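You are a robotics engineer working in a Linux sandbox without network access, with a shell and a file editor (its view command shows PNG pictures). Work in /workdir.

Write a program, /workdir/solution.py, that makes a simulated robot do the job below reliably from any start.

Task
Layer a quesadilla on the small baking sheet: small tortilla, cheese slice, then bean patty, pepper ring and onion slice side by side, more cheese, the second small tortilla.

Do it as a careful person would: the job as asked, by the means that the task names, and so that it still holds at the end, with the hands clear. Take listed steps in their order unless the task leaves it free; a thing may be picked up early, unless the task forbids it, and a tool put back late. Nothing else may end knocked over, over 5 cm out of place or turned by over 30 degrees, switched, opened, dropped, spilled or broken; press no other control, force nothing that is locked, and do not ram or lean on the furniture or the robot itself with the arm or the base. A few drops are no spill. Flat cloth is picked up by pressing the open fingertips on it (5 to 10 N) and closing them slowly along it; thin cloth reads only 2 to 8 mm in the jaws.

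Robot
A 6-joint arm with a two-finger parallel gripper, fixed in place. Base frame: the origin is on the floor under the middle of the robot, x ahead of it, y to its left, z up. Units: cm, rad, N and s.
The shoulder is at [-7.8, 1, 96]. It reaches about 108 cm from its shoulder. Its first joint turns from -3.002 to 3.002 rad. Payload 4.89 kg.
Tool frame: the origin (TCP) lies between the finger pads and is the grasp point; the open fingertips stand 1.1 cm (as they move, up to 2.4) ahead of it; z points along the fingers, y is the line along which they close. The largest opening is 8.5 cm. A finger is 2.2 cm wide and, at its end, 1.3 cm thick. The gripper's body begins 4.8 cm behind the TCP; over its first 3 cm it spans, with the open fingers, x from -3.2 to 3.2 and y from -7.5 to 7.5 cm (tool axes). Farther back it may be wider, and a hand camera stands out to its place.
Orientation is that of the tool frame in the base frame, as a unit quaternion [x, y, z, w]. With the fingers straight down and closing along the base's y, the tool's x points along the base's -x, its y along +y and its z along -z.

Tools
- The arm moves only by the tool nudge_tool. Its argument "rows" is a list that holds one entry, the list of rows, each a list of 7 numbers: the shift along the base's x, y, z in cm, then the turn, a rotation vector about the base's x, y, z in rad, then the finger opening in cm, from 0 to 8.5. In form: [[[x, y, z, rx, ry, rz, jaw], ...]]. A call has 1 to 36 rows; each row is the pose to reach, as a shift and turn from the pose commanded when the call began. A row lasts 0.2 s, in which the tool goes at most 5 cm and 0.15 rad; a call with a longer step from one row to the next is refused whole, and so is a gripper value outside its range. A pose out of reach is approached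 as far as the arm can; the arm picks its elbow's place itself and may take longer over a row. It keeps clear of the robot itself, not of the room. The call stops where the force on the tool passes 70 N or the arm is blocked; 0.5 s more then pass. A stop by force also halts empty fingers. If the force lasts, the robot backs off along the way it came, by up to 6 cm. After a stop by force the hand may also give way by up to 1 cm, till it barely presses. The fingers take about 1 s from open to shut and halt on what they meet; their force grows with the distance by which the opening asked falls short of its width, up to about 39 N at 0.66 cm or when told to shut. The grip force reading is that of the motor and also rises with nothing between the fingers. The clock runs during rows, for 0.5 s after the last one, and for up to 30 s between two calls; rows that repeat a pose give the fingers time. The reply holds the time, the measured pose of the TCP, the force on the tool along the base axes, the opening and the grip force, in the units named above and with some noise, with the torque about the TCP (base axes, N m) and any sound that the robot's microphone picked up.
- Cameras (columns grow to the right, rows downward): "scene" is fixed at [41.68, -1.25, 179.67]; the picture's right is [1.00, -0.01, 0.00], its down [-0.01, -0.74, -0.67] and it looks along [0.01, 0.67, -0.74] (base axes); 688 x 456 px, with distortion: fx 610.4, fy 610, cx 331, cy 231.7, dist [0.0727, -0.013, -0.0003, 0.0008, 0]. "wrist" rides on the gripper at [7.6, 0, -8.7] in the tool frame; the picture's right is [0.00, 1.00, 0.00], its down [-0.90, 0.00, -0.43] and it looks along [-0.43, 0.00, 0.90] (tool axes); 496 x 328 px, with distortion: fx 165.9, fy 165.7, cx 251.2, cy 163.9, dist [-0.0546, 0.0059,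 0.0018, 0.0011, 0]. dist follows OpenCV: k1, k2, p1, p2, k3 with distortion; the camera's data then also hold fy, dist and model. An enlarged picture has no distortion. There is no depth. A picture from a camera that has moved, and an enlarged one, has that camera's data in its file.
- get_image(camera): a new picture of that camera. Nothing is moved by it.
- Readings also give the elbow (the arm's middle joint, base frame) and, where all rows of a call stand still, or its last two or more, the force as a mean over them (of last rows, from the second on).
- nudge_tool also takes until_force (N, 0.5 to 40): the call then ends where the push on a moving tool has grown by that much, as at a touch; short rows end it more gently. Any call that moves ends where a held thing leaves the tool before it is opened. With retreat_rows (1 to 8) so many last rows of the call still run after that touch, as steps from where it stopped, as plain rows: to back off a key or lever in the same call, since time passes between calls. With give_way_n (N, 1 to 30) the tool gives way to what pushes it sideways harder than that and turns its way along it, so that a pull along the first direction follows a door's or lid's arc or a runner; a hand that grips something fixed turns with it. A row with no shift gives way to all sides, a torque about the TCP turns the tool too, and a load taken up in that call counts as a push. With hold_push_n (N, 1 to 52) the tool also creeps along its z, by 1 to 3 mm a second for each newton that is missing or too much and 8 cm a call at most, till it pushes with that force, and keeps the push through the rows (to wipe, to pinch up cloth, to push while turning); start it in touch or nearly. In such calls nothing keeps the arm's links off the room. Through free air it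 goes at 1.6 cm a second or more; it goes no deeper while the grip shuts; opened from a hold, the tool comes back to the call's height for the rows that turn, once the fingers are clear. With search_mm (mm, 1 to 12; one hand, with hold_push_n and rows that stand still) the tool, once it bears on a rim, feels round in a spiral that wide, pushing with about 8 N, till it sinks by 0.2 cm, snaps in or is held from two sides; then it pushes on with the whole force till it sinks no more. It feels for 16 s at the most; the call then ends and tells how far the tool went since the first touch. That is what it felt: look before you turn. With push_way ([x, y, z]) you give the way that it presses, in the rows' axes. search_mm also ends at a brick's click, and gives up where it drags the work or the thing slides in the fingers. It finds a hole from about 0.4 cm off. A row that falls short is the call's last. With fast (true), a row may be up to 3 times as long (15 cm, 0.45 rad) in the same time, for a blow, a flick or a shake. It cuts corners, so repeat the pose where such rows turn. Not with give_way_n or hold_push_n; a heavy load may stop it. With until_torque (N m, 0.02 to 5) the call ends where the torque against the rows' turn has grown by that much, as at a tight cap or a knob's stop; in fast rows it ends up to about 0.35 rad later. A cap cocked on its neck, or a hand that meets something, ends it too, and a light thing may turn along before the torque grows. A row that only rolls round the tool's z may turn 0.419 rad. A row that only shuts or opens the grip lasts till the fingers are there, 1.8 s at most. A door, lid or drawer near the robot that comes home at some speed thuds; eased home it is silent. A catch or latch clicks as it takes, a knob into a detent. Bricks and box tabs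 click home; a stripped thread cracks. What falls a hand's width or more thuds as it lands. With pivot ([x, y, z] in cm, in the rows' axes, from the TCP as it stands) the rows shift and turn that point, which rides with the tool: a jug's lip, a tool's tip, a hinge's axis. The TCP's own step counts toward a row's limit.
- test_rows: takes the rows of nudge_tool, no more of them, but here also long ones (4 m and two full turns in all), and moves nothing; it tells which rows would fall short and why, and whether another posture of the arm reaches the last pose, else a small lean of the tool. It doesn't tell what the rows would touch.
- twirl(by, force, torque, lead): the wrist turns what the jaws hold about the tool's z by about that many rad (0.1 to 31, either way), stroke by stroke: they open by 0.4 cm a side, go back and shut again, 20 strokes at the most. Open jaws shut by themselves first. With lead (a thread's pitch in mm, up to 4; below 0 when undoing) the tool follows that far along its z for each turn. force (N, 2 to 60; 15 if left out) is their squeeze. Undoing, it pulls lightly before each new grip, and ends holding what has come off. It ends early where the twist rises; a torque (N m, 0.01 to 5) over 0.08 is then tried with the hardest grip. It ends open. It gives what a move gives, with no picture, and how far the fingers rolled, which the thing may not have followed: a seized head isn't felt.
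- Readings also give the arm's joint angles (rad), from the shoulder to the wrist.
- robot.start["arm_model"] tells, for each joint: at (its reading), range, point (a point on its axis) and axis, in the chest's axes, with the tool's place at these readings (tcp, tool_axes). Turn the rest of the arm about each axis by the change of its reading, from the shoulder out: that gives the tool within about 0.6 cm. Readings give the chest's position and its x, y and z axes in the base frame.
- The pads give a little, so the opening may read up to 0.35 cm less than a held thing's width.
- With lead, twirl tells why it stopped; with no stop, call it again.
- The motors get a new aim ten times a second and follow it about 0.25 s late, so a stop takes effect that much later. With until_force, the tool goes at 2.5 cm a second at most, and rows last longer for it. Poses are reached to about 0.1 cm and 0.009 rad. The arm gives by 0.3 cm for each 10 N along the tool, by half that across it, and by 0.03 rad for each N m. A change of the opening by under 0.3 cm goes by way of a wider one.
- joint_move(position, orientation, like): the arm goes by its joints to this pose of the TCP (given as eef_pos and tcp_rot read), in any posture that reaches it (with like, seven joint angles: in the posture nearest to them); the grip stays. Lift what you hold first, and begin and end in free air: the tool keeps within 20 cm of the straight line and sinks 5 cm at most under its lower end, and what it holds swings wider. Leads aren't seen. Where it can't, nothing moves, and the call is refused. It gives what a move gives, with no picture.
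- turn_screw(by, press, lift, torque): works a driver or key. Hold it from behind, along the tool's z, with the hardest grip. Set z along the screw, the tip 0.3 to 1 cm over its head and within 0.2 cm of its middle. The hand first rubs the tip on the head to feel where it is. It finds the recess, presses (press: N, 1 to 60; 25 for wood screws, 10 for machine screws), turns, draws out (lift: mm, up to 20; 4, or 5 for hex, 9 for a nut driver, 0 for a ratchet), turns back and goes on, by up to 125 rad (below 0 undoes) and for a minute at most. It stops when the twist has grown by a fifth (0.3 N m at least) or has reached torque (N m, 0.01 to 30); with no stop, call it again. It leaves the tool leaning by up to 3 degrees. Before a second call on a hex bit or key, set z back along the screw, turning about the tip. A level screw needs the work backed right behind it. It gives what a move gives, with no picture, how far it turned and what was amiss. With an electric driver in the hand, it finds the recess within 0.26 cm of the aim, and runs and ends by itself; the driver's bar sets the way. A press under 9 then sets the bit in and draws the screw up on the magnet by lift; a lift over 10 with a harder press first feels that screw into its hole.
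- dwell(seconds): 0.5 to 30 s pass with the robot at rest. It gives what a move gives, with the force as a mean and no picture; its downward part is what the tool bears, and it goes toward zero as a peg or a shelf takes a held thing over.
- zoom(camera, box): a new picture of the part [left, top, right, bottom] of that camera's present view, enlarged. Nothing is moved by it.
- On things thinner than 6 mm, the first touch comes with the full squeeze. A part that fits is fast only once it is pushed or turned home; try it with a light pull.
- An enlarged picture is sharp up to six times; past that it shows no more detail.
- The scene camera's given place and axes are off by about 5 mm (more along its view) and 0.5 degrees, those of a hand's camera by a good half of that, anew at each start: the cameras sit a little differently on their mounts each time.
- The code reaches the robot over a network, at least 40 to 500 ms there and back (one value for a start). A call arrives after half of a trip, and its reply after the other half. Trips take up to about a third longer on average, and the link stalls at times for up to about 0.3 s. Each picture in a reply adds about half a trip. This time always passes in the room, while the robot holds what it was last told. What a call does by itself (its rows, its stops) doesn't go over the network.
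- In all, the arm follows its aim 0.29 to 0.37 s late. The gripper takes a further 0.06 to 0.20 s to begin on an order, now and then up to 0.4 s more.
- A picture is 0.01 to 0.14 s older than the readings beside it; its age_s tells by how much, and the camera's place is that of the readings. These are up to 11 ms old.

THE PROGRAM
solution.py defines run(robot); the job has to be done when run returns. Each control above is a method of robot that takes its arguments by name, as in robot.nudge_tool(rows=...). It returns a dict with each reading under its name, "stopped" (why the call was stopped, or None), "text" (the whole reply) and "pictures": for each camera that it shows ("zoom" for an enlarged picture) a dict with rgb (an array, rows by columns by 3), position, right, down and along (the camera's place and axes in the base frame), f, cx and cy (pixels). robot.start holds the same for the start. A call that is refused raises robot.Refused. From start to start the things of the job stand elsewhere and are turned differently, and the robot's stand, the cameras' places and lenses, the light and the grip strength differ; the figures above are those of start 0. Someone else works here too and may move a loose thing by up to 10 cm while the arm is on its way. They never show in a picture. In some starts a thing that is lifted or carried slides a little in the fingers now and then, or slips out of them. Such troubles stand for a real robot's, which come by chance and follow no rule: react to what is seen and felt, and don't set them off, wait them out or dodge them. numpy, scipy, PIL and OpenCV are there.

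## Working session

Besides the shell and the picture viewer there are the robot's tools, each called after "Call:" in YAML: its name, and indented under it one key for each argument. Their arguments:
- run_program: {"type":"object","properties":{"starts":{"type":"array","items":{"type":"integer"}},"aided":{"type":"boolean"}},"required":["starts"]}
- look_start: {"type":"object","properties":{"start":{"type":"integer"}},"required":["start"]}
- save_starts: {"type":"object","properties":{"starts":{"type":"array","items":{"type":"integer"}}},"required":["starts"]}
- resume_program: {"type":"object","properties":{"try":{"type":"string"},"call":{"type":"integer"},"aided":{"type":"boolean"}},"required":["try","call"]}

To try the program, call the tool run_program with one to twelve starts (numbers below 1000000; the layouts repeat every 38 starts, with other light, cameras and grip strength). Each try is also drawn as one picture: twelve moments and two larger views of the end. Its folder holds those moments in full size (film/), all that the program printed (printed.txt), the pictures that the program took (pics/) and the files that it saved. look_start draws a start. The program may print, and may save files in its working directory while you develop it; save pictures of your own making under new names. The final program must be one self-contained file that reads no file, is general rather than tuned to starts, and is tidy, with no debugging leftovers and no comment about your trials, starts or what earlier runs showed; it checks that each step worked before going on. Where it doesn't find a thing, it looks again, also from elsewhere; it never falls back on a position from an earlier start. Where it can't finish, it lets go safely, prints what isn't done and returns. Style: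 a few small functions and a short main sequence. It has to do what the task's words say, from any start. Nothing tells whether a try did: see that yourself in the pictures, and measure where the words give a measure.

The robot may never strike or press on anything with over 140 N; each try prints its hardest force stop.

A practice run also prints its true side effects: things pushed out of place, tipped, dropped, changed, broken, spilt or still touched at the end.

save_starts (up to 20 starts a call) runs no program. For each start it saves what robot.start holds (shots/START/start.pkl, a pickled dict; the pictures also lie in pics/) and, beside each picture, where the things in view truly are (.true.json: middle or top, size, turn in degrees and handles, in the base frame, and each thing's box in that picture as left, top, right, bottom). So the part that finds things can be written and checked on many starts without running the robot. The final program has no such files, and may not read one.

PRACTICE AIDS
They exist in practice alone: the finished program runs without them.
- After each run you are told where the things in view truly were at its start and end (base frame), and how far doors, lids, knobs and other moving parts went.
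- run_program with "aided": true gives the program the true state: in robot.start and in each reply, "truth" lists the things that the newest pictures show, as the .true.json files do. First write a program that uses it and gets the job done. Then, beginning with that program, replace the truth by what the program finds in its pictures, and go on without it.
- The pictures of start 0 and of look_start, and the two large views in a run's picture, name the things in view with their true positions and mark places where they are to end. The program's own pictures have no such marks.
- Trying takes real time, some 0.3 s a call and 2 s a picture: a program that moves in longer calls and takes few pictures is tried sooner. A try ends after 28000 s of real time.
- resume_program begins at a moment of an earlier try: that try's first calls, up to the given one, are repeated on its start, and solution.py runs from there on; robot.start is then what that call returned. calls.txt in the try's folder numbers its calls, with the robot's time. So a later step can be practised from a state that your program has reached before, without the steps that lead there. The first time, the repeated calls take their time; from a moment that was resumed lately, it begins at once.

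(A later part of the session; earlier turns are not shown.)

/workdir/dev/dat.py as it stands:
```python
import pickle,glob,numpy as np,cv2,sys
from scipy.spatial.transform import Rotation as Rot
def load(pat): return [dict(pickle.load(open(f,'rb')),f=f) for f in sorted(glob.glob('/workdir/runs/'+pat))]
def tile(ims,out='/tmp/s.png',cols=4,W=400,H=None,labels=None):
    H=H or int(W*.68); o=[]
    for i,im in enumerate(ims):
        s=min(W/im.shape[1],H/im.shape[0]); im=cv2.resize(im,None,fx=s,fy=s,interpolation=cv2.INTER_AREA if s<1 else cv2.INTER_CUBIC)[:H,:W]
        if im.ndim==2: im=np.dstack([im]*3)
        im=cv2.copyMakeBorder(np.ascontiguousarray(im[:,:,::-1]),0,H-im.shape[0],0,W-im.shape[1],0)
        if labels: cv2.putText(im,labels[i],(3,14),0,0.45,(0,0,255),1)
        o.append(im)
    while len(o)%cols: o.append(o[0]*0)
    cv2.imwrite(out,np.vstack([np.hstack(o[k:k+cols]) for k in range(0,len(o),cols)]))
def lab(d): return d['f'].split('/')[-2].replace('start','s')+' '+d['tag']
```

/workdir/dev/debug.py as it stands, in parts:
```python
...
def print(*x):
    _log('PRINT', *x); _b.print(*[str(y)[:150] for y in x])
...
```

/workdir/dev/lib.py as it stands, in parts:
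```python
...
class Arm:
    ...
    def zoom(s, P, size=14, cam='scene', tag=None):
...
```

Call:
run_program:
  starts: [521890,966439,202914,99441,546638,229440,504608,549229,576048,163486,678134,406906]

```text
start 521890: the program ran to its end; ended at 289 s after 183 calls; force stops 0; side effects: none; picture: runs/049_start521890/film.png
truly, at the start (base frame, cm): small tortilla middle [21.9, 66.7, 93.3]; small tortilla middle [22.4, 67.0, 93.5]; cheese slice middle [53.7, 34.8, 93.0]; cheese slice middle [59.5, 27.3, 93.0]; red pepper ring middle [63.6, 44.5, 93.5], turned -32.0 degrees; onion slice middle [63.1, 36.1, 93.5], turned -52.0 degrees; black bean patty middle [71.4, 34.5, 93.5], turned -52.0 degrees; small baking sheet middle [41.9, 48.6, 92.3], turned -43.0 degrees
truly, at the end (base frame, cm): small tortilla middle [41.1, 49.1, 93.3]; small tortilla middle [41.8, 48.4, 92.0]; small baking sheet middle [41.9, 48.6, 92.3], turned -43.0 degrees; round board middle [22.2, 66.9, 92.4], turned -59.0 degrees
The quesadilla is layered.

start 966439: the program ran to its end; ended at 297 s after 187 calls; force stops 0; side effects: none; picture: runs/049_start966439/film.png
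truly, at the start (base frame, cm): small tortilla middle [30.3, 79.7, 93.3]; small tortilla middle [30.7, 80.1, 93.5]; cheese slice middle [53.1, 41.0, 93.0]; cheese slice middle [59.8, 34.1, 93.0]; red pepper ring middle [61.9, 51.7, 93.5], turned -25.0 degrees; onion slice middle [62.3, 43.3, 93.5], turned -45.0 degrees; black bean patty middle [70.7, 42.7, 93.5], turned -45.0 degrees; small baking sheet middle [44.9, 60.7, 92.3], turned -47.0 degrees; chopping board middle [61.4, 42.5, 92.2], turned -45.0 degrees
truly, at the end (base frame, cm): small tortilla middle [44.9, 61.0, 93.3]; small tortilla middle [44.7, 60.7, 92.0]; small baking sheet middle [44.9, 60.7, 92.3], turned -47.0 degrees; chopping board middle [61.6, 42.6, 92.2], turned -46.0 degrees
The quesadilla is layered.

start 202914: the program ran to its end; ended at 298 s after 207 calls; force stops 0; side effects: none; picture: runs/049_start202914/film.png
truly, at the start (base frame, cm): small tortilla middle [20.1, 80.8, 93.3]; small tortilla middle [20.4, 81.3, 93.5]; cheese slice middle [49.1, 45.6, 93.0]; cheese slice middle [55.6, 38.5, 93.0]; red pepper ring middle [58.3, 56.0, 93.5], turned -28.0 degrees; onion slice middle [58.4, 47.6, 93.5], turned -48.0 degrees; black bean patty middle [66.8, 46.7, 93.5], turned -48.0 degrees; small baking sheet middle [40.7, 68.6, 92.3], turned -34.0 degrees
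truly, at the end (base frame, cm): small tortilla middle [40.8, 68.5, 93.3]; small tortilla middle [40.6, 68.2, 92.0]; small baking sheet middle [40.7, 68.6, 92.3], turned -34.0 degrees
The quesadilla is layered.

start 99441: the program ran to its end; ended at 334 s after 188 calls; force stops 0; side effects: none; picture: runs/049_start99441/film.png
truly, at the start (base frame, cm): small tortilla middle [30.2, 72.9, 93.3]; small tortilla middle [30.3, 73.4, 93.5]; cheese slice middle [60.4, 35.8, 93.0]; cheese slice middle [67.8, 29.7, 93.0]; red pepper ring middle [68.0, 47.4, 93.5], turned -20.0 degrees; onion slice middle [69.3, 39.1, 93.5], turned -40.0 degrees; black bean patty middle [77.7, 39.4, 93.5], turned -40.0 degrees; small baking sheet middle [51.2, 55.5, 92.3], turned -41.0 degrees; chopping board middle [68.6, 38.1, 92.2], turned -40.0 degrees
truly, at the end (base frame, cm): small tortilla middle [50.7, 55.5, 93.3]; small tortilla middle [50.8, 55.1, 92.0]; small baking sheet middle [51.2, 55.5, 92.3], turned -41.0 degrees; chopping board middle [68.6, 38.2, 92.2], turned -40.0 degrees
The quesadilla is layered.

start 546638: the program ran to its end; ended at 304 s after 234 calls; force stops 0; side effects: none; picture: runs/049_start546638/film.png
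truly, at the start (base frame, cm): small tortilla middle [32.8, 86.1, 93.3]; small tortilla middle [33.3, 86.5, 93.5]; cheese slice middle [58.5, 51.7, 93.0]; cheese slice middle [62.0, 42.8, 93.0]; red pepper ring middle [70.8, 58.1, 93.5], turned -49.0 degrees; onion slice middle [67.9, 50.2, 93.5], turned -69.0 degrees; black bean patty middle [75.4, 46.4, 93.5], turned -69.0 degrees; small baking sheet middle [48.6, 68.2, 92.3], turned -47.0 degrees
truly, at the end (base frame, cm): small tortilla middle [49.1, 68.4, 93.3]; small tortilla middle [48.8, 68.4, 92.0]; small baking sheet middle [48.6, 68.2, 92.3], turned -47.0 degrees
truly, parts that move: narrow cupboard drawer slides from 0 (shut) to 475 (open) mm: 0 at the start, 0 to 0 on the way, 0 at the end
The quesadilla is layered.

start 229440: the program ran to its end; ended at 327 s after 216 calls; force stops 0; side effects: none; picture: runs/049_start229440/film.png
truly, at the start (base frame, cm): small tortilla middle [38.2, 70.2, 93.3]; small tortilla middle [38.7, 70.5, 93.5]; cheese slice middle [69.4, 35.4, 93.0]; cheese slice middle [78.0, 31.1, 93.0]; red pepper ring middle [74.3, 48.4, 93.5], turned -7.0 degrees; onion slice middle [77.4, 40.5, 93.5], turned -27.0 degrees; black bean patty middle [85.6, 42.7, 93.5], turned -27.0 degrees; small baking sheet middle [57.7, 57.5, 92.3], turned -43.0 degrees
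truly, at the end (base frame, cm): small tortilla middle [58.3, 56.4, 93.3]; small tortilla middle [58.1, 56.6, 92.0]; small baking sheet middle [57.7, 57.5, 92.3], turned -43.0 degrees
truly, parts that move: narrow cupboard drawer slides from 0 (shut) to 475 (open) mm: 0 at the start, 0 to 0 on the way, 0 at the end; left wide cupboard door turns from 0 (shut) to 108 (open) degrees: 0 at the start, 0 to 0 on the way, 0 at the end; right wide cupboard door turns from 0 (shut) to 108 (open) degrees: 0 at the start, 0 to 0 on the way, 0 at the end
The quesadilla is layered.

start 504608: the program ran to its end; ended at 292 s after 188 calls; force stops 0; side effects: none; picture: runs/049_start504608/film.png
truly, at the start (base frame, cm): small tortilla middle [35.0, 72.8, 93.3]; small tortilla middle [35.3, 73.3, 93.5]; cheese slice middle [59.6, 41.9, 93.0]; cheese slice middle [66.5, 35.1, 93.0]; red pepper ring middle [68.2, 52.8, 93.5], turned -25.0 degrees; onion slice middle [68.8, 44.3, 93.5], turned -45.0 degrees; black bean patty middle [77.2, 43.9, 93.5], turned -45.0 degrees; small baking sheet middle [49.4, 56.2, 92.3], turned -45.0 degrees
truly, at the end (base frame, cm): small tortilla middle [49.1, 56.4, 93.3]; small tortilla middle [48.7, 56.7, 92.0]; small baking sheet middle [49.4, 56.2, 92.3], turned -45.0 degrees
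truly, parts that move: narrow cupboard drawer slides from 0 (shut) to 475 (open) mm: 0 at the start, 0 to 0 on the way, 0 at the end; left wide cupboard door turns from 0 (shut) to 108 (open) degrees: 0 at the start, 0 to 0 on the way, 0 at the end
The quesadilla is layered.

start 549229: the program ran to its end; ended at 385 s after 204 calls; force stops 0; side effects: none; picture: runs/049_start549229/film.png
truly, at the start (base frame, cm): small tortilla middle [36.0, 79.2, 93.3]; small tortilla middle [36.6, 79.3, 93.5]; cheese slice middle [60.8, 40.9, 93.0]; cheese slice middle [63.7, 31.7, 93.0]; red pepper ring middle [73.4, 46.5, 93.5], turned -52.0 degrees; onion slice middle [70.0, 38.8, 93.5], turned -72.0 degrees; black bean patty middle [77.3, 34.5, 93.5], turned -72.0 degrees; small baking sheet middle [50.6, 58.0, 92.3], turned -40.0 degrees; chopping board middle [68.9, 38.4, 92.2], turned -72.0 degrees
truly, at the end (base frame, cm): small tortilla middle [50.6, 57.9, 93.2]; small tortilla middle [50.5, 57.4, 92.0]; small baking sheet middle [50.6, 58.0, 92.3], turned -40.0 degrees; chopping board middle [69.2, 38.5, 92.2], turned -73.0 degrees
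The quesadilla is layered.

start 576048: the program ran to its end; ended at 276 s after 188 calls; force stops 0; side effects: none; picture: runs/049_start576048/film.png
truly, at the start (base frame, cm): small tortilla middle [35.0, 72.8, 93.3]; small tortilla middle [35.3, 73.3, 93.5]; cheese slice middle [59.6, 41.9, 93.0]; cheese slice middle [66.5, 35.1, 93.0]; red pepper ring middle [68.3, 52.7, 93.5], turned -25.0 degrees; onion slice middle [68.8, 44.3, 93.5], turned -45.0 degrees; black bean patty middle [77.2, 43.9, 93.5], turned -45.0 degrees; small baking sheet middle [49.4, 56.1, 92.3], turned -45.0 degrees
truly, at the end (base frame, cm): small tortilla middle [49.1, 56.7, 93.3]; small tortilla middle [49.1, 56.3, 92.0]; small baking sheet middle [49.4, 56.1, 92.3], turned -45.0 degrees
The quesadilla is layered.

start 163486: the program ran to its end; ended at 299 s after 197 calls; force stops 0; side effects: none; picture: runs/049_start163486/film.png
truly, at the start (base frame, cm): small tortilla middle [35.2, 69.3, 93.3]; small tortilla middle [35.4, 69.9, 93.5]; cheese slice middle [62.1, 29.9, 93.0]; cheese slice middle [68.2, 22.4, 93.0]; red pepper ring middle [71.9, 39.7, 93.5], turned -31.0 degrees; onion slice middle [71.5, 31.3, 93.5], turned -51.0 degrees; black bean patty middle [79.8, 29.9, 93.5], turned -51.0 degrees; small baking sheet middle [52.6, 50.4, 92.3], turned -44.0 degrees
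truly, at the end (base frame, cm): small tortilla middle [52.1, 51.4, 93.3]; small tortilla middle [51.8, 50.4, 92.0]; small baking sheet middle [52.6, 50.4, 92.3], turned -44.0 degrees; round board middle [35.3, 69.6, 92.4], turned -26.0 degrees
The quesadilla is layered.

start 678134: the program ran to its end; ended at 326 s after 198 calls; force stops 0; side effects: none; picture: runs/049_start678134/film.png
truly, at the start (base frame, cm): small tortilla middle [33.5, 65.6, 93.3]; small tortilla middle [34.0, 66.0, 93.5]; cheese slice middle [55.4, 26.1, 93.0]; cheese slice middle [61.0, 18.4, 93.0]; red pepper ring middle [65.6, 35.5, 93.5], turned -34.0 degrees; onion slice middle [64.8, 27.1, 93.5], turned -54.0 degrees; black bean patty middle [73.0, 25.4, 93.5], turned -54.0 degrees; small baking sheet middle [46.1, 44.9, 92.3], turned -48.0 degrees
truly, at the end (base frame, cm): small tortilla middle [46.5, 44.6, 93.3]; small tortilla middle [46.0, 44.7, 92.0]; small baking sheet middle [46.1, 44.9, 92.3], turned -48.0 degrees; round board middle [33.7, 65.8, 92.4], turned -48.0 degrees
The quesadilla is layered.

start 406906: the program ran to its end; ended at 319 s after 195 calls; force stops 0; side effects: none; picture: runs/049_start406906/film.png
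truly, at the start (base frame, cm): small tortilla middle [29.2, 66.7, 93.3]; small tortilla middle [29.8, 67.0, 93.5]; cheese slice middle [55.8, 37.5, 93.0]; cheese slice middle [59.6, 28.7, 93.0]; red pepper ring middle [67.8, 44.4, 93.5], turned -46.0 degrees; onion slice middle [65.2, 36.4, 93.5], turned -66.0 degrees; black bean patty middle [72.8, 32.9, 93.5], turned -66.0 degrees; small baking sheet middle [46.8, 53.6, 92.3], turned -45.0 degrees
truly, at the end (base frame, cm): small tortilla middle [47.0, 53.0, 93.3]; small tortilla middle [46.8, 53.2, 92.0]; small baking sheet middle [46.8, 53.6, 92.3], turned -45.0 degrees
The quesadilla is layered.
```

```bash
cd /workdir/runs; ls 049_start521890 049_start521890/* | head -40; cat 049_*/printed.txt | sort | uniq -c; grep -c . 049_start546638/calls.txt; awk '{print $2,$3,$4}' 049_start546638/calls.txt | head -3
```

```text
049_start521890/calls.txt
049_start521890/film.png
049_start521890/printed.txt
049_start521890/solution.py

049_start521890:
calls.txt
film
film.png
pics
printed.txt
solution.py

049_start521890/film:
00_0s.png
01_16s.png
02_34s.png
03_58s.png
04_80s.png
05_99s.png
06_120s.png
07_145s.png
08_176s.png
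09_209s.png
10_246s.png
11_289s.png

049_start521890/pics:
000_scene.json
000_scene.png
000_wrist.json
000_wrist.png
003_wrist.json
003_wrist.png
004_zoom.json
004_zoom.png
009_zoom.json
009_zoom.png
012_zoom.json
012_zoom.png
     12 The quesadilla is layered.
234
2.0 s test_rows
2.0 s test_rows
2.1 s test_rows
```

View /workdir/runs/049_start546638/film.png

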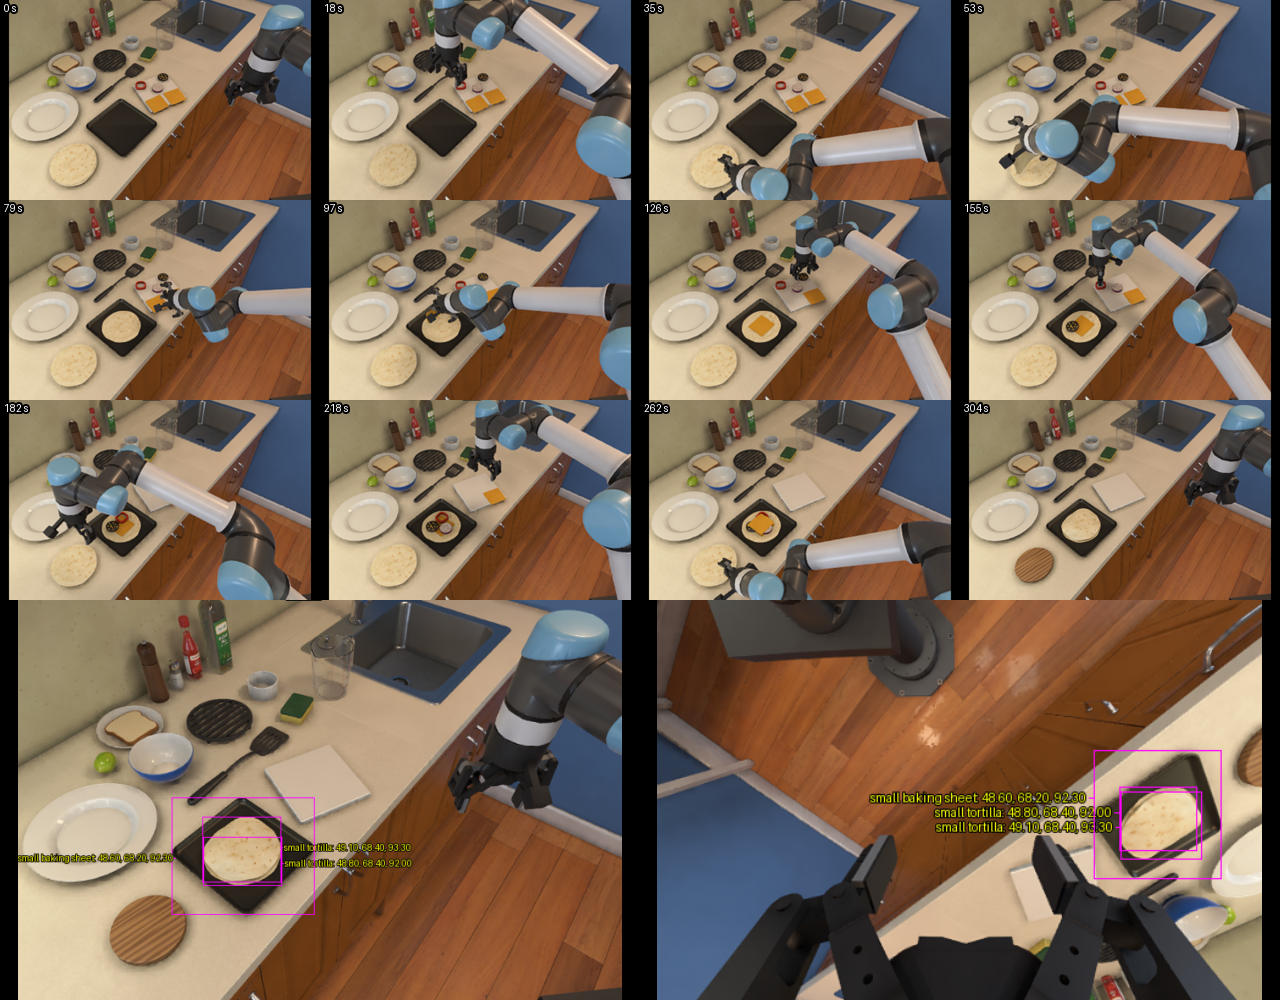

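```bash
cd /workdir/dev; python - <<'E'
from dat import *
ims=[];L=[]
for r in sorted(glob.glob('/workdir/runs/049_*')):
    Z=sorted(glob.glob(r+'/pics/*zoom.png'))
    for k in (-9,-5,-1):
        ims.append(cv2.imread(Z[k])[:,:,::-1]); L.append(r.split('start')[1]+' '+Z[k].split('/')[-1][:3])
tile(ims,cols=6,W=300,H=200,labels=L)
E
```

```text
(no output)
```

View /tmp/s.png

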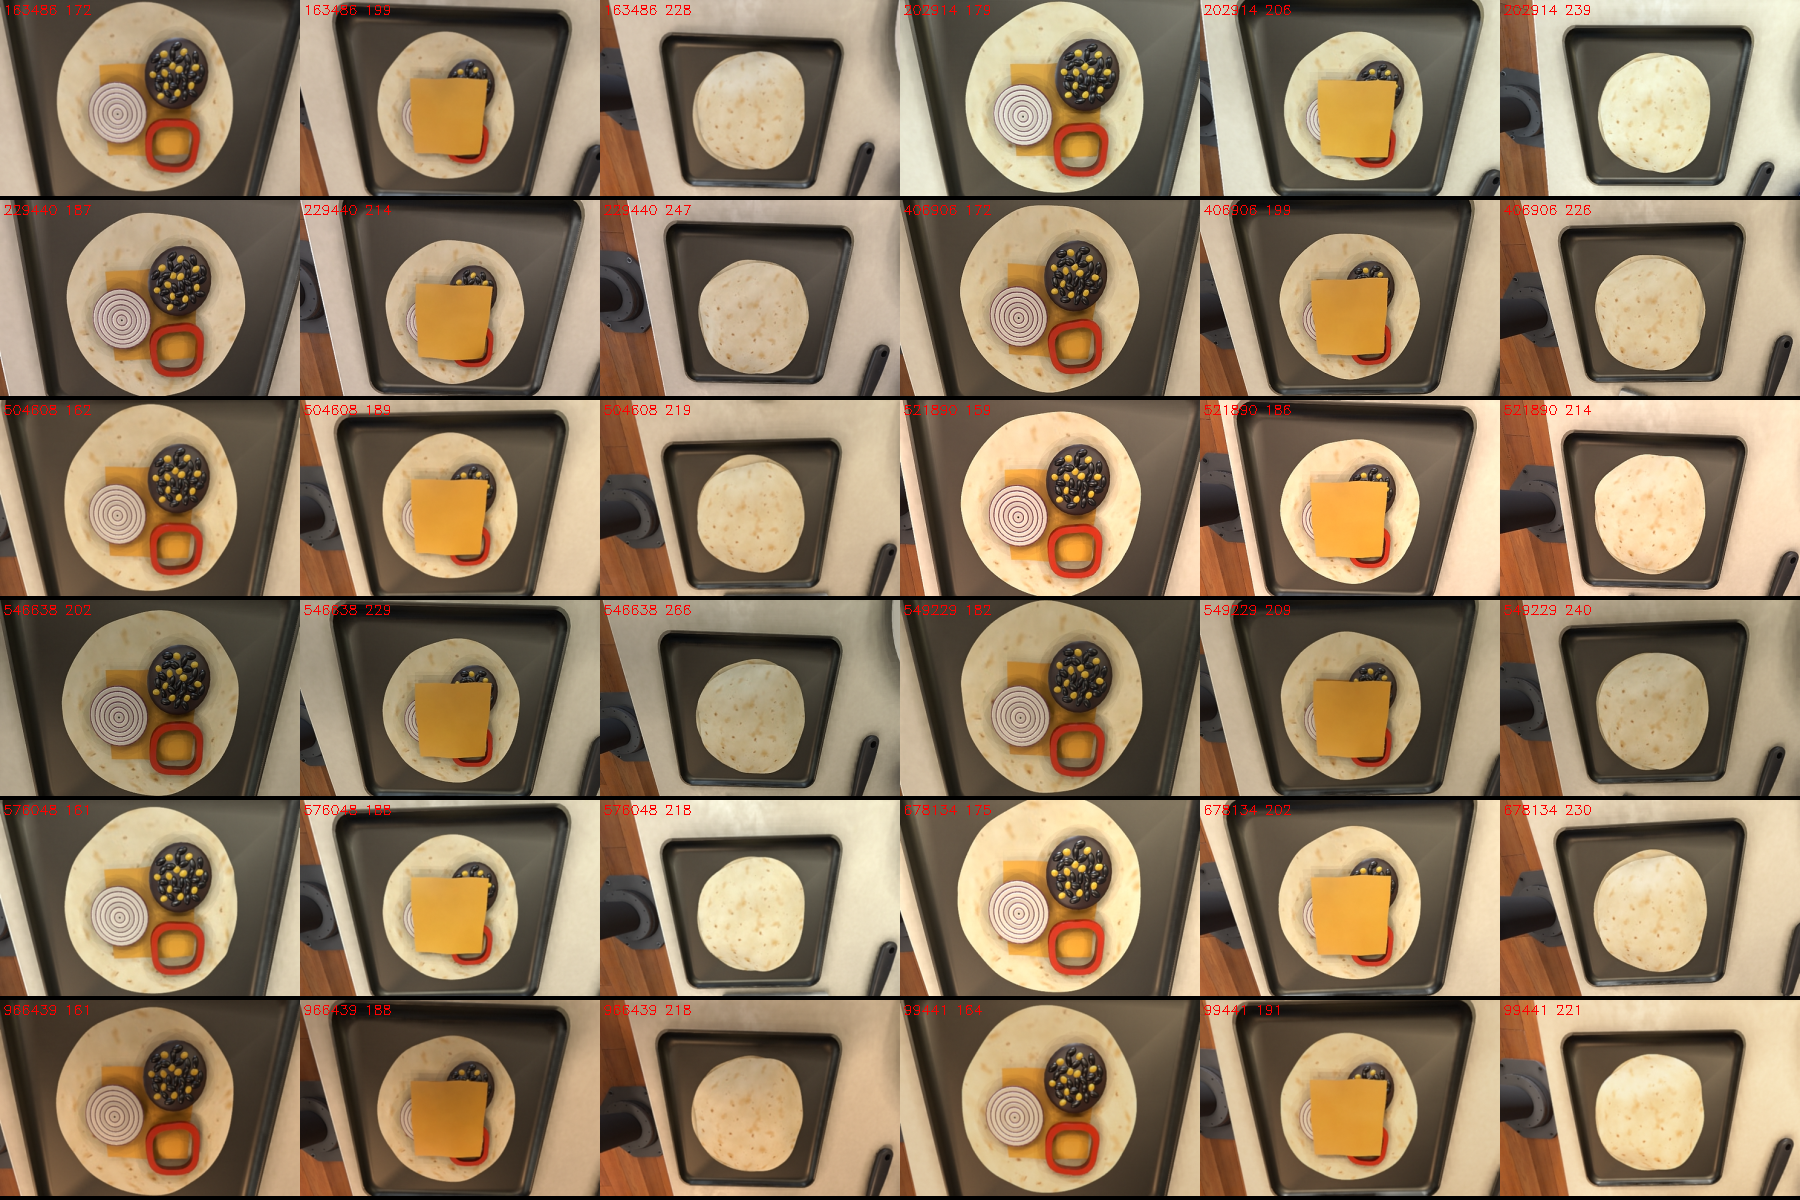

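Call:
run_program:
  starts: [104184,890310,698864,176822,360768,864721,638971,815124,174977,694114,507490,246119]

```text
start 104184: the program ran to its end; ended at 334 s after 196 calls; force stops 0; side effects: none; picture: runs/050_start104184/film.png
truly, at the start (base frame, cm): small tortilla middle [27.9, 75.1, 93.3]; small tortilla middle [28.4, 75.5, 93.5]; cheese slice middle [57.5, 40.8, 93.0]; cheese slice middle [64.2, 33.9, 93.0]; red pepper ring middle [66.3, 51.5, 93.5], turned -26.0 degrees; onion slice middle [66.7, 43.1, 93.5], turned -46.0 degrees; black bean patty middle [75.1, 42.5, 93.5], turned -46.0 degrees; small baking sheet middle [43.2, 56.7, 92.3], turned -34.0 degrees; chopping board middle [65.8, 42.2, 92.2], turned -46.0 degrees
truly, at the end (base frame, cm): small tortilla middle [43.3, 57.1, 93.3]; small tortilla middle [43.1, 56.6, 92.0]; small baking sheet middle [43.2, 56.7, 92.3], turned -34.0 degrees; chopping board middle [65.9, 42.3, 92.2], turned -46.0 degrees
truly, parts that move: left wide cupboard door turns from 0 (shut) to 108 (open) degrees: 0 at the start, 0 to 0 on the way, 0 at the end; right wide cupboard door turns from 0 (shut) to 108 (open) degrees: 0 at the start, 0 to 0 on the way, 0 at the end
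The quesadilla is layered.

start 890310: the program ran to its end; ended at 368 s after 224 calls; force stops 0; side effects: none; picture: runs/050_start890310/film.png
truly, at the start (base frame, cm): small tortilla middle [32.8, 86.1, 93.3]; small tortilla middle [33.2, 86.5, 93.5]; cheese slice middle [58.5, 51.7, 93.0]; cheese slice middle [62.0, 42.8, 93.0]; red pepper ring middle [70.8, 58.2, 93.5], turned -49.0 degrees; onion slice middle [67.9, 50.3, 93.5], turned -69.0 degrees; black bean patty middle [75.4, 46.4, 93.5], turned -69.0 degrees; small baking sheet middle [48.6, 68.2, 92.3], turned -47.0 degrees; chopping board middle [66.8, 49.8, 92.2], turned -69.0 degrees
truly, at the end (base frame, cm): small tortilla middle [49.1, 66.9, 93.3]; small tortilla middle [48.4, 67.4, 92.0]; small baking sheet middle [48.6, 68.2, 92.3], turned -47.0 degrees; chopping board middle [66.9, 49.9, 92.2], turned -68.0 degrees
The quesadilla is layered.

start 698864: the program ran to its end; ended at 374 s after 235 calls; force stops 0; side effects: none; picture: runs/050_start698864/film.png
truly, at the start (base frame, cm): small tortilla middle [35.0, 72.8, 93.3]; small tortilla middle [35.3, 73.3, 93.5]; cheese slice middle [59.6, 41.9, 93.0]; cheese slice middle [66.5, 35.1, 93.0]; red pepper ring middle [68.3, 52.7, 93.5], turned -25.0 degrees; onion slice middle [68.8, 44.3, 93.5], turned -45.0 degrees; black bean patty middle [77.2, 43.9, 93.5], turned -45.0 degrees; small baking sheet middle [49.4, 56.1, 92.3], turned -45.0 degrees; chopping board middle [68.0, 43.5, 92.2], turned -45.0 degrees
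truly, at the end (base frame, cm): small tortilla middle [49.8, 55.5, 93.3]; small tortilla middle [49.2, 55.7, 92.0]; small baking sheet middle [49.4, 56.1, 92.3], turned -45.0 degrees; chopping board middle [68.0, 43.5, 92.2], turned -45.0 degrees
truly, parts that move: narrow cupboard drawer slides from 0 (shut) to 475 (open) mm: 0 at the start, 0 to 0 on the way, 0 at the end; right wide cupboard door turns from 0 (shut) to 108 (open) degrees: 0 at the start, 0 to 0 on the way, 0 at the end; left wide cupboard door turns from 0 (shut) to 108 (open) degrees: 0 at the start, 0 to 0 on the way, 0 at the end
Trouble: both tortillas came up
Trouble: the fingers missed the edge
The quesadilla is layered.

start 176822: the program ran to its end; ended at 296 s after 218 calls; force stops 0; side effects: none; picture: runs/050_start176822/film.png
truly, at the start (base frame, cm): small tortilla middle [32.8, 86.1, 93.3]; small tortilla middle [33.3, 86.5, 93.5]; cheese slice middle [58.5, 51.7, 93.0]; cheese slice middle [62.0, 42.8, 93.0]; red pepper ring middle [70.8, 58.1, 93.5], turned -49.0 degrees; onion slice middle [67.9, 50.2, 93.5], turned -69.0 degrees; black bean patty middle [75.4, 46.4, 93.5], turned -69.0 degrees; small baking sheet middle [48.6, 68.2, 92.3], turned -47.0 degrees
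truly, at the end (base frame, cm): small tortilla middle [48.8, 67.9, 93.3]; small tortilla middle [48.8, 67.9, 92.0]; small baking sheet middle [48.6, 68.2, 92.3], turned -47.0 degrees
The quesadilla is layered.

start 360768: the program ran to its end; ended at 289 s after 204 calls; force stops 0; side effects: none; picture: runs/050_start360768/film.png
truly, at the start (base frame, cm): small tortilla middle [38.2, 70.2, 93.3]; small tortilla middle [38.7, 70.5, 93.5]; cheese slice middle [69.4, 35.4, 93.0]; cheese slice middle [78.0, 31.1, 93.0]; red pepper ring middle [74.3, 48.4, 93.5], turned -7.0 degrees; onion slice middle [77.4, 40.6, 93.5], turned -27.0 degrees; black bean patty middle [85.6, 42.7, 93.5], turned -27.0 degrees; small baking sheet middle [57.7, 57.5, 92.3], turned -43.0 degrees
truly, at the end (base frame, cm): small tortilla middle [57.9, 57.5, 93.3]; small tortilla middle [57.5, 57.4, 92.0]; small baking sheet middle [57.7, 57.5, 92.3], turned -43.0 degrees; round board middle [38.4, 70.4, 92.4], turned -61.0 degrees
The quesadilla is layered.

start 864721: the program ran to its end; ended at 287 s after 186 calls; force stops 0; side effects: none; picture: runs/050_start864721/film.png
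truly, at the start (base frame, cm): small tortilla middle [27.9, 65.6, 93.3]; small tortilla middle [28.3, 65.9, 93.5]; cheese slice middle [57.0, 36.6, 93.0]; cheese slice middle [61.8, 28.3, 93.0]; red pepper ring middle [68.2, 44.8, 93.5], turned -40.0 degrees; onion slice middle [66.5, 36.5, 93.5], turned -60.0 degrees; black bean patty middle [74.5, 33.9, 93.5], turned -60.0 degrees; small baking sheet middle [45.6, 54.5, 92.3], turned -50.0 degrees
truly, at the end (base frame, cm): small tortilla middle [45.6, 54.5, 93.3]; small tortilla middle [45.4, 54.3, 92.0]; small baking sheet middle [45.6, 54.5, 92.3], turned -50.0 degrees
The quesadilla is layered.

start 638971: the program ran to its end; ended at 308 s after 183 calls; force stops 0; side effects: none; picture: runs/050_start638971/film.png
truly, at the start (base frame, cm): small tortilla middle [28.7, 74.9, 93.3]; small tortilla middle [29.2, 75.2, 93.5]; cheese slice middle [53.5, 33.8, 93.0]; cheese slice middle [61.2, 27.9, 93.0]; red pepper ring middle [60.8, 45.6, 93.5], turned -18.0 degrees; onion slice middle [62.3, 37.4, 93.5], turned -38.0 degrees; black bean patty middle [70.8, 38.0, 93.5], turned -38.0 degrees; small baking sheet middle [38.2, 55.4, 92.3], turned -45.0 degrees
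truly, at the end (base frame, cm): small tortilla middle [38.3, 54.5, 93.3]; small tortilla middle [38.4, 55.1, 92.0]; small baking sheet middle [38.2, 55.4, 92.3], turned -45.0 degrees
The quesadilla is layered.

start 815124: the program ran to its end; ended at 338 s after 195 calls; force stops 0; side effects: none; picture: runs/050_start815124/film.png
truly, at the start (base frame, cm): small tortilla middle [33.5, 65.6, 93.3]; small tortilla middle [34.0, 66.0, 93.5]; cheese slice middle [55.4, 26.1, 93.0]; cheese slice middle [61.0, 18.4, 93.0]; red pepper ring middle [65.6, 35.5, 93.5], turned -34.0 degrees; onion slice middle [64.8, 27.1, 93.5], turned -54.0 degrees; black bean patty middle [73.0, 25.4, 93.5], turned -54.0 degrees; small baking sheet middle [46.1, 44.9, 92.3], turned -48.0 degrees; chopping board middle [63.8, 26.4, 92.2], turned -54.0 degrees
truly, at the end (base frame, cm): small tortilla middle [46.2, 44.8, 93.3]; small tortilla middle [45.9, 44.9, 92.0]; small baking sheet middle [46.1, 44.9, 92.3], turned -48.0 degrees; chopping board middle [63.9, 26.4, 92.2], turned -54.0 degrees
The quesadilla is layered.

start 174977: the program ran to its end; ended at 282 s after 186 calls; force stops 0; side effects: none; picture: runs/050_start174977/film.png
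truly, at the start (base frame, cm): small tortilla middle [30.9, 77.5, 93.3]; small tortilla middle [31.1, 78.0, 93.5]; cheese slice middle [57.4, 39.5, 93.0]; cheese slice middle [64.7, 33.2, 93.0]; red pepper ring middle [65.4, 50.9, 93.5], turned -21.0 degrees; onion slice middle [66.4, 42.5, 93.5], turned -41.0 degrees; black bean patty middle [74.9, 42.6, 93.5], turned -41.0 degrees; small baking sheet middle [43.3, 54.7, 92.3], turned -40.0 degrees
truly, at the end (base frame, cm): small tortilla middle [42.9, 55.1, 93.3]; small tortilla middle [42.5, 54.9, 92.0]; small baking sheet middle [43.3, 54.7, 92.3], turned -40.0 degrees
The quesadilla is layered.

start 694114: the program ran to its end; ended at 321 s after 188 calls; force stops 0; side effects: none; picture: runs/050_start694114/film.png
truly, at the start (base frame, cm): small tortilla middle [35.0, 72.8, 93.3]; small tortilla middle [35.3, 73.3, 93.5]; cheese slice middle [59.6, 41.9, 93.0]; cheese slice middle [66.5, 35.1, 93.0]; red pepper ring middle [68.3, 52.7, 93.5], turned -25.0 degrees; onion slice middle [68.8, 44.3, 93.5], turned -45.0 degrees; black bean patty middle [77.2, 43.9, 93.5], turned -45.0 degrees; small baking sheet middle [49.4, 56.1, 92.3], turned -45.0 degrees; chopping board middle [68.0, 43.5, 92.2], turned -45.0 degrees
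truly, at the end (base frame, cm): small tortilla middle [48.7, 56.3, 93.2]; small tortilla middle [49.0, 56.1, 92.0]; small baking sheet middle [49.4, 56.1, 92.3], turned -45.0 degrees; chopping board middle [68.0, 43.6, 92.2], turned -45.0 degrees
The quesadilla is layered.

start 507490: the program ran to its end; ended at 363 s after 209 calls; force stops 0; side effects: none; picture: runs/050_start507490/film.png
truly, at the start (base frame, cm): small tortilla middle [28.0, 89.1, 93.3]; small tortilla middle [28.2, 89.6, 93.5]; cheese slice middle [53.0, 50.7, 93.0]; cheese slice middle [60.6, 44.8, 93.0]; red pepper ring middle [60.3, 62.5, 93.5], turned -18.0 degrees; onion slice middle [61.9, 54.2, 93.5], turned -38.0 degrees; black bean patty middle [70.3, 54.7, 93.5], turned -38.0 degrees; small baking sheet middle [42.6, 68.8, 92.3], turned -48.0 degrees
truly, at the end (base frame, cm): small tortilla middle [43.1, 68.8, 93.3]; small tortilla middle [42.8, 68.3, 92.0]; small baking sheet middle [42.6, 68.8, 92.3], turned -48.0 degrees
truly, parts that move: narrow cupboard drawer slides from 0 (shut) to 475 (open) mm: 0 at the start, 0 to 0 on the way, 0 at the end; left wide cupboard door turns from 0 (shut) to 108 (open) degrees: 0 at the start, 0 to 0 on the way, 0 at the end; right wide cupboard door turns from 0 (shut) to 108 (open) degrees: 0 at the start, 0 to 0 on the way, 0 at the end
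The quesadilla is layered.

start 246119: the program ran to its end; ended at 323 s after 195 calls; force stops 0; side effects: none; picture: runs/050_start246119/film.png
truly, at the start (base frame, cm): small tortilla middle [27.9, 65.6, 93.3]; small tortilla middle [28.4, 65.9, 93.5]; cheese slice middle [57.0, 36.6, 93.0]; cheese slice middle [61.8, 28.3, 93.0]; red pepper ring middle [68.2, 44.8, 93.5], turned -40.0 degrees; onion slice middle [66.5, 36.5, 93.5], turned -60.0 degrees; black bean patty middle [74.5, 33.9, 93.5], turned -60.0 degrees; small baking sheet middle [45.7, 54.5, 92.3], turned -50.0 degrees
truly, at the end (base frame, cm): small tortilla middle [46.2, 54.7, 93.4]; small tortilla middle [45.6, 54.7, 92.0]; small baking sheet middle [45.7, 54.5, 92.3], turned -50.0 degrees; round board middle [28.1, 65.7, 92.4], turned -51.0 degrees
truly, parts that move: narrow cupboard drawer slides from 0 (shut) to 475 (open) mm: 0 at the start, 0 to 0 on the way, 0 at the end; right wide cupboard door turns from 0 (shut) to 108 (open) degrees: 0 at the start, 0 to 0 on the way, 0 at the end
The quesadilla is layered.
```

```bash
cd /workdir/dev; python - <<'E'
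from dat import *
ims=[];L=[]
for r in sorted(glob.glob('/workdir/runs/050_*')):
    Z=sorted(glob.glob(r+'/pics/*zoom.png'))
    for k in (-9,-5,-1):
        ims.append(cv2.imread(Z[k])[:,:,::-1]); L.append(r.split('start')[1]+' '+Z[k].split('/')[-1][:3])
Z=sorted(glob.glob('/workdir/runs/050_start698864/pics/*zoom.png'))
for z in Z[4:16]: ims.append(cv2.imread(z)[:,:,::-1]); L.append('698864 '+z.split('/')[-1][:3])
tile(ims,cols=6,W=300,H=200,labels=L)
E
cmp /workdir/solution.py /workdir/runs/050_start246119/solution.py && cmp /workdir/solution.py /workdir/runs/049_start521890/solution.py && echo same; grep -il "thud\|crack" /workdir/runs/0{49,50}_*/calls.txt
```

```text
same
```

View /tmp/s.png

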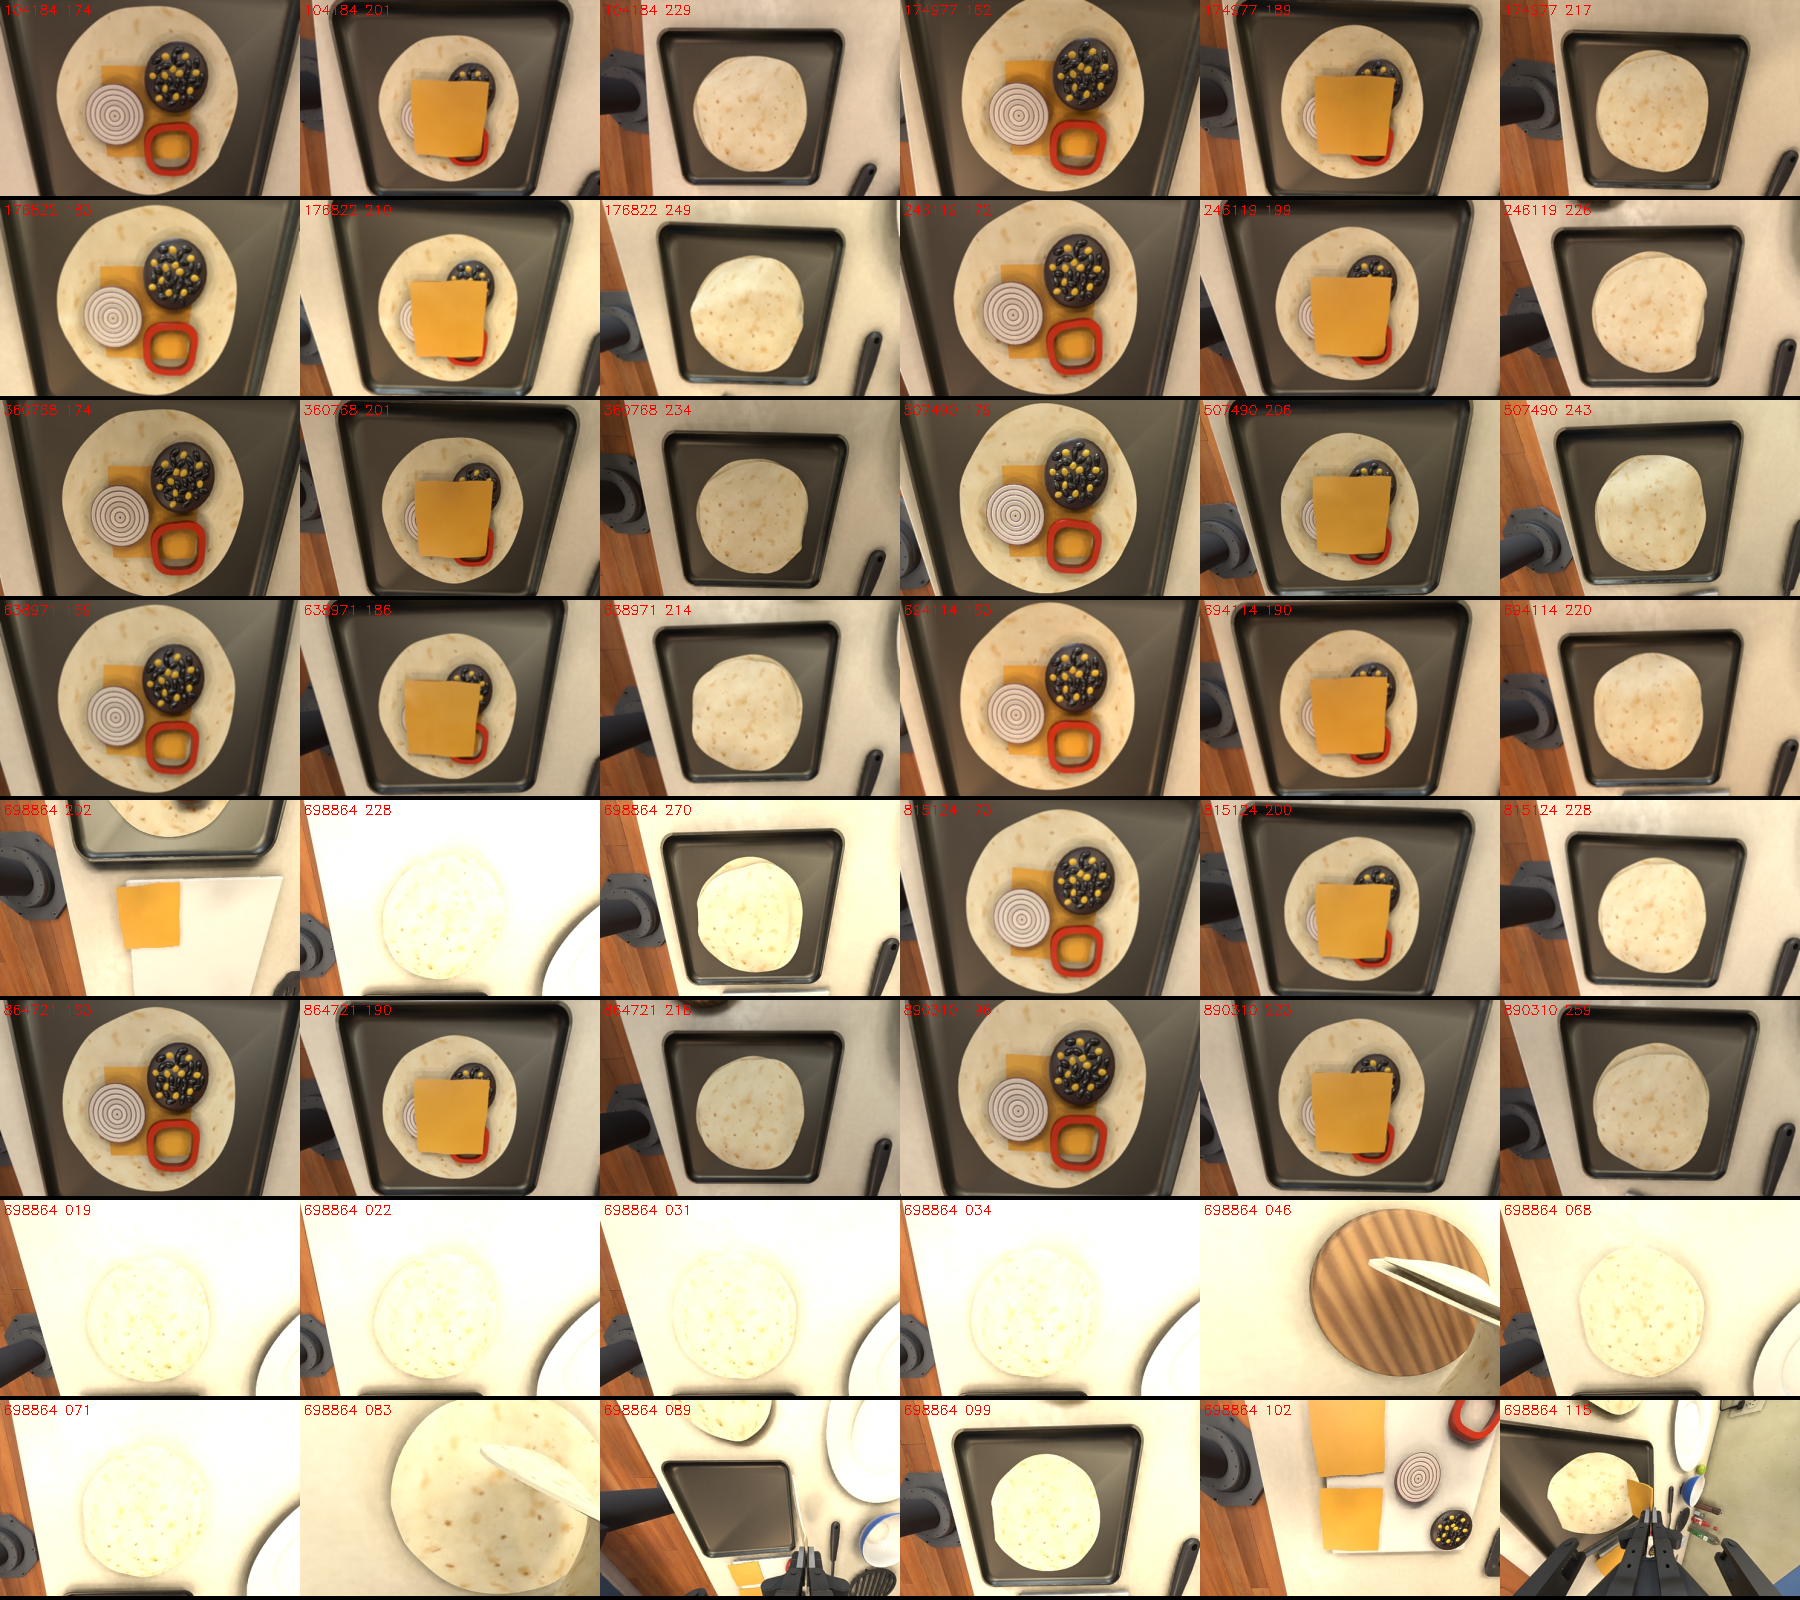

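```bash
cd /workdir/dev; python - <<'E'
from dat import *
Z=sorted(glob.glob('/workdir/runs/050_start698864/pics/*zoom.png'))
tile([cv2.imread(z)[:,:,::-1] for z in Z[-12:]],cols=6,W=300,H=200,labels=[z.split('/')[-1][:3] for z in Z[-12:]])
w=cv2.imread('/workdir/runs/050_start698864/pics/000_wrist.png'); print(w.mean(),(w.min(2)>=250).mean())
# how much of the first tortilla view is clipped, over the recent tries
R=[]
for r in sorted(glob.glob('/workdir/runs/04[09]_*')+glob.glob('/workdir/runs/050_*')):
    Z=sorted(glob.glob(r+'/pics/*zoom.png'))
    if len(Z)>6: R.append((round(float((cv2.imread(Z[5])[:,:,1]>=250).mean()),2),r.split('start')[1]))
for r in sorted(glob.glob('/workdir/runs/0[234]*')):
    for f in sorted(glob.glob(r+'/v*.pkl'))[5:9]:
        d=pickle.load(open(f,'rb'))
        if 'tortilla_edge' in d['tag']:
            R.append((round(float((d['pic']['rgb'][:,:,1]>=250).mean()),2),r.split('start')[1])); break
R=dict((b,a) for a,b in sorted(R)); print(len(R),sorted([(a,b) for b,a in R.items()])[-10:])
E
```

```text
130.57815983149752 0.030905782848151063
102 [(0.19, '68'), (0.27, '47'), (0.5, '101'), (0.53, '3026'), (0.55, '176822'), (0.56, '678134'), (0.6, '3024'), (0.62, '202914'), (0.68, '2011'), (0.85, '698864')]
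```

View /tmp/s.png

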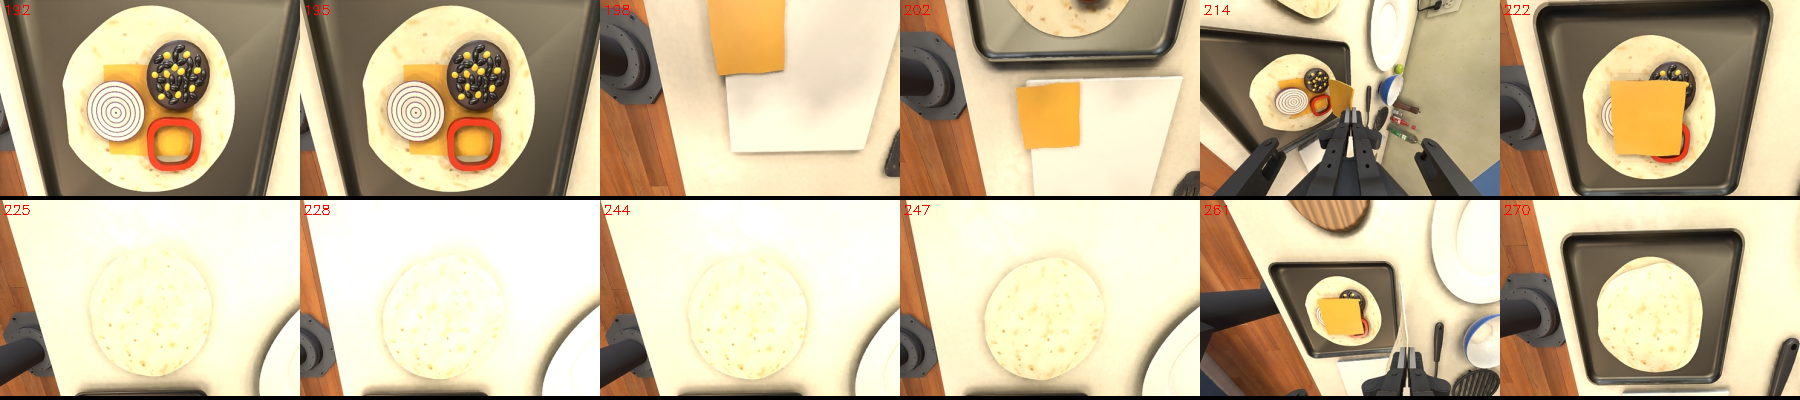

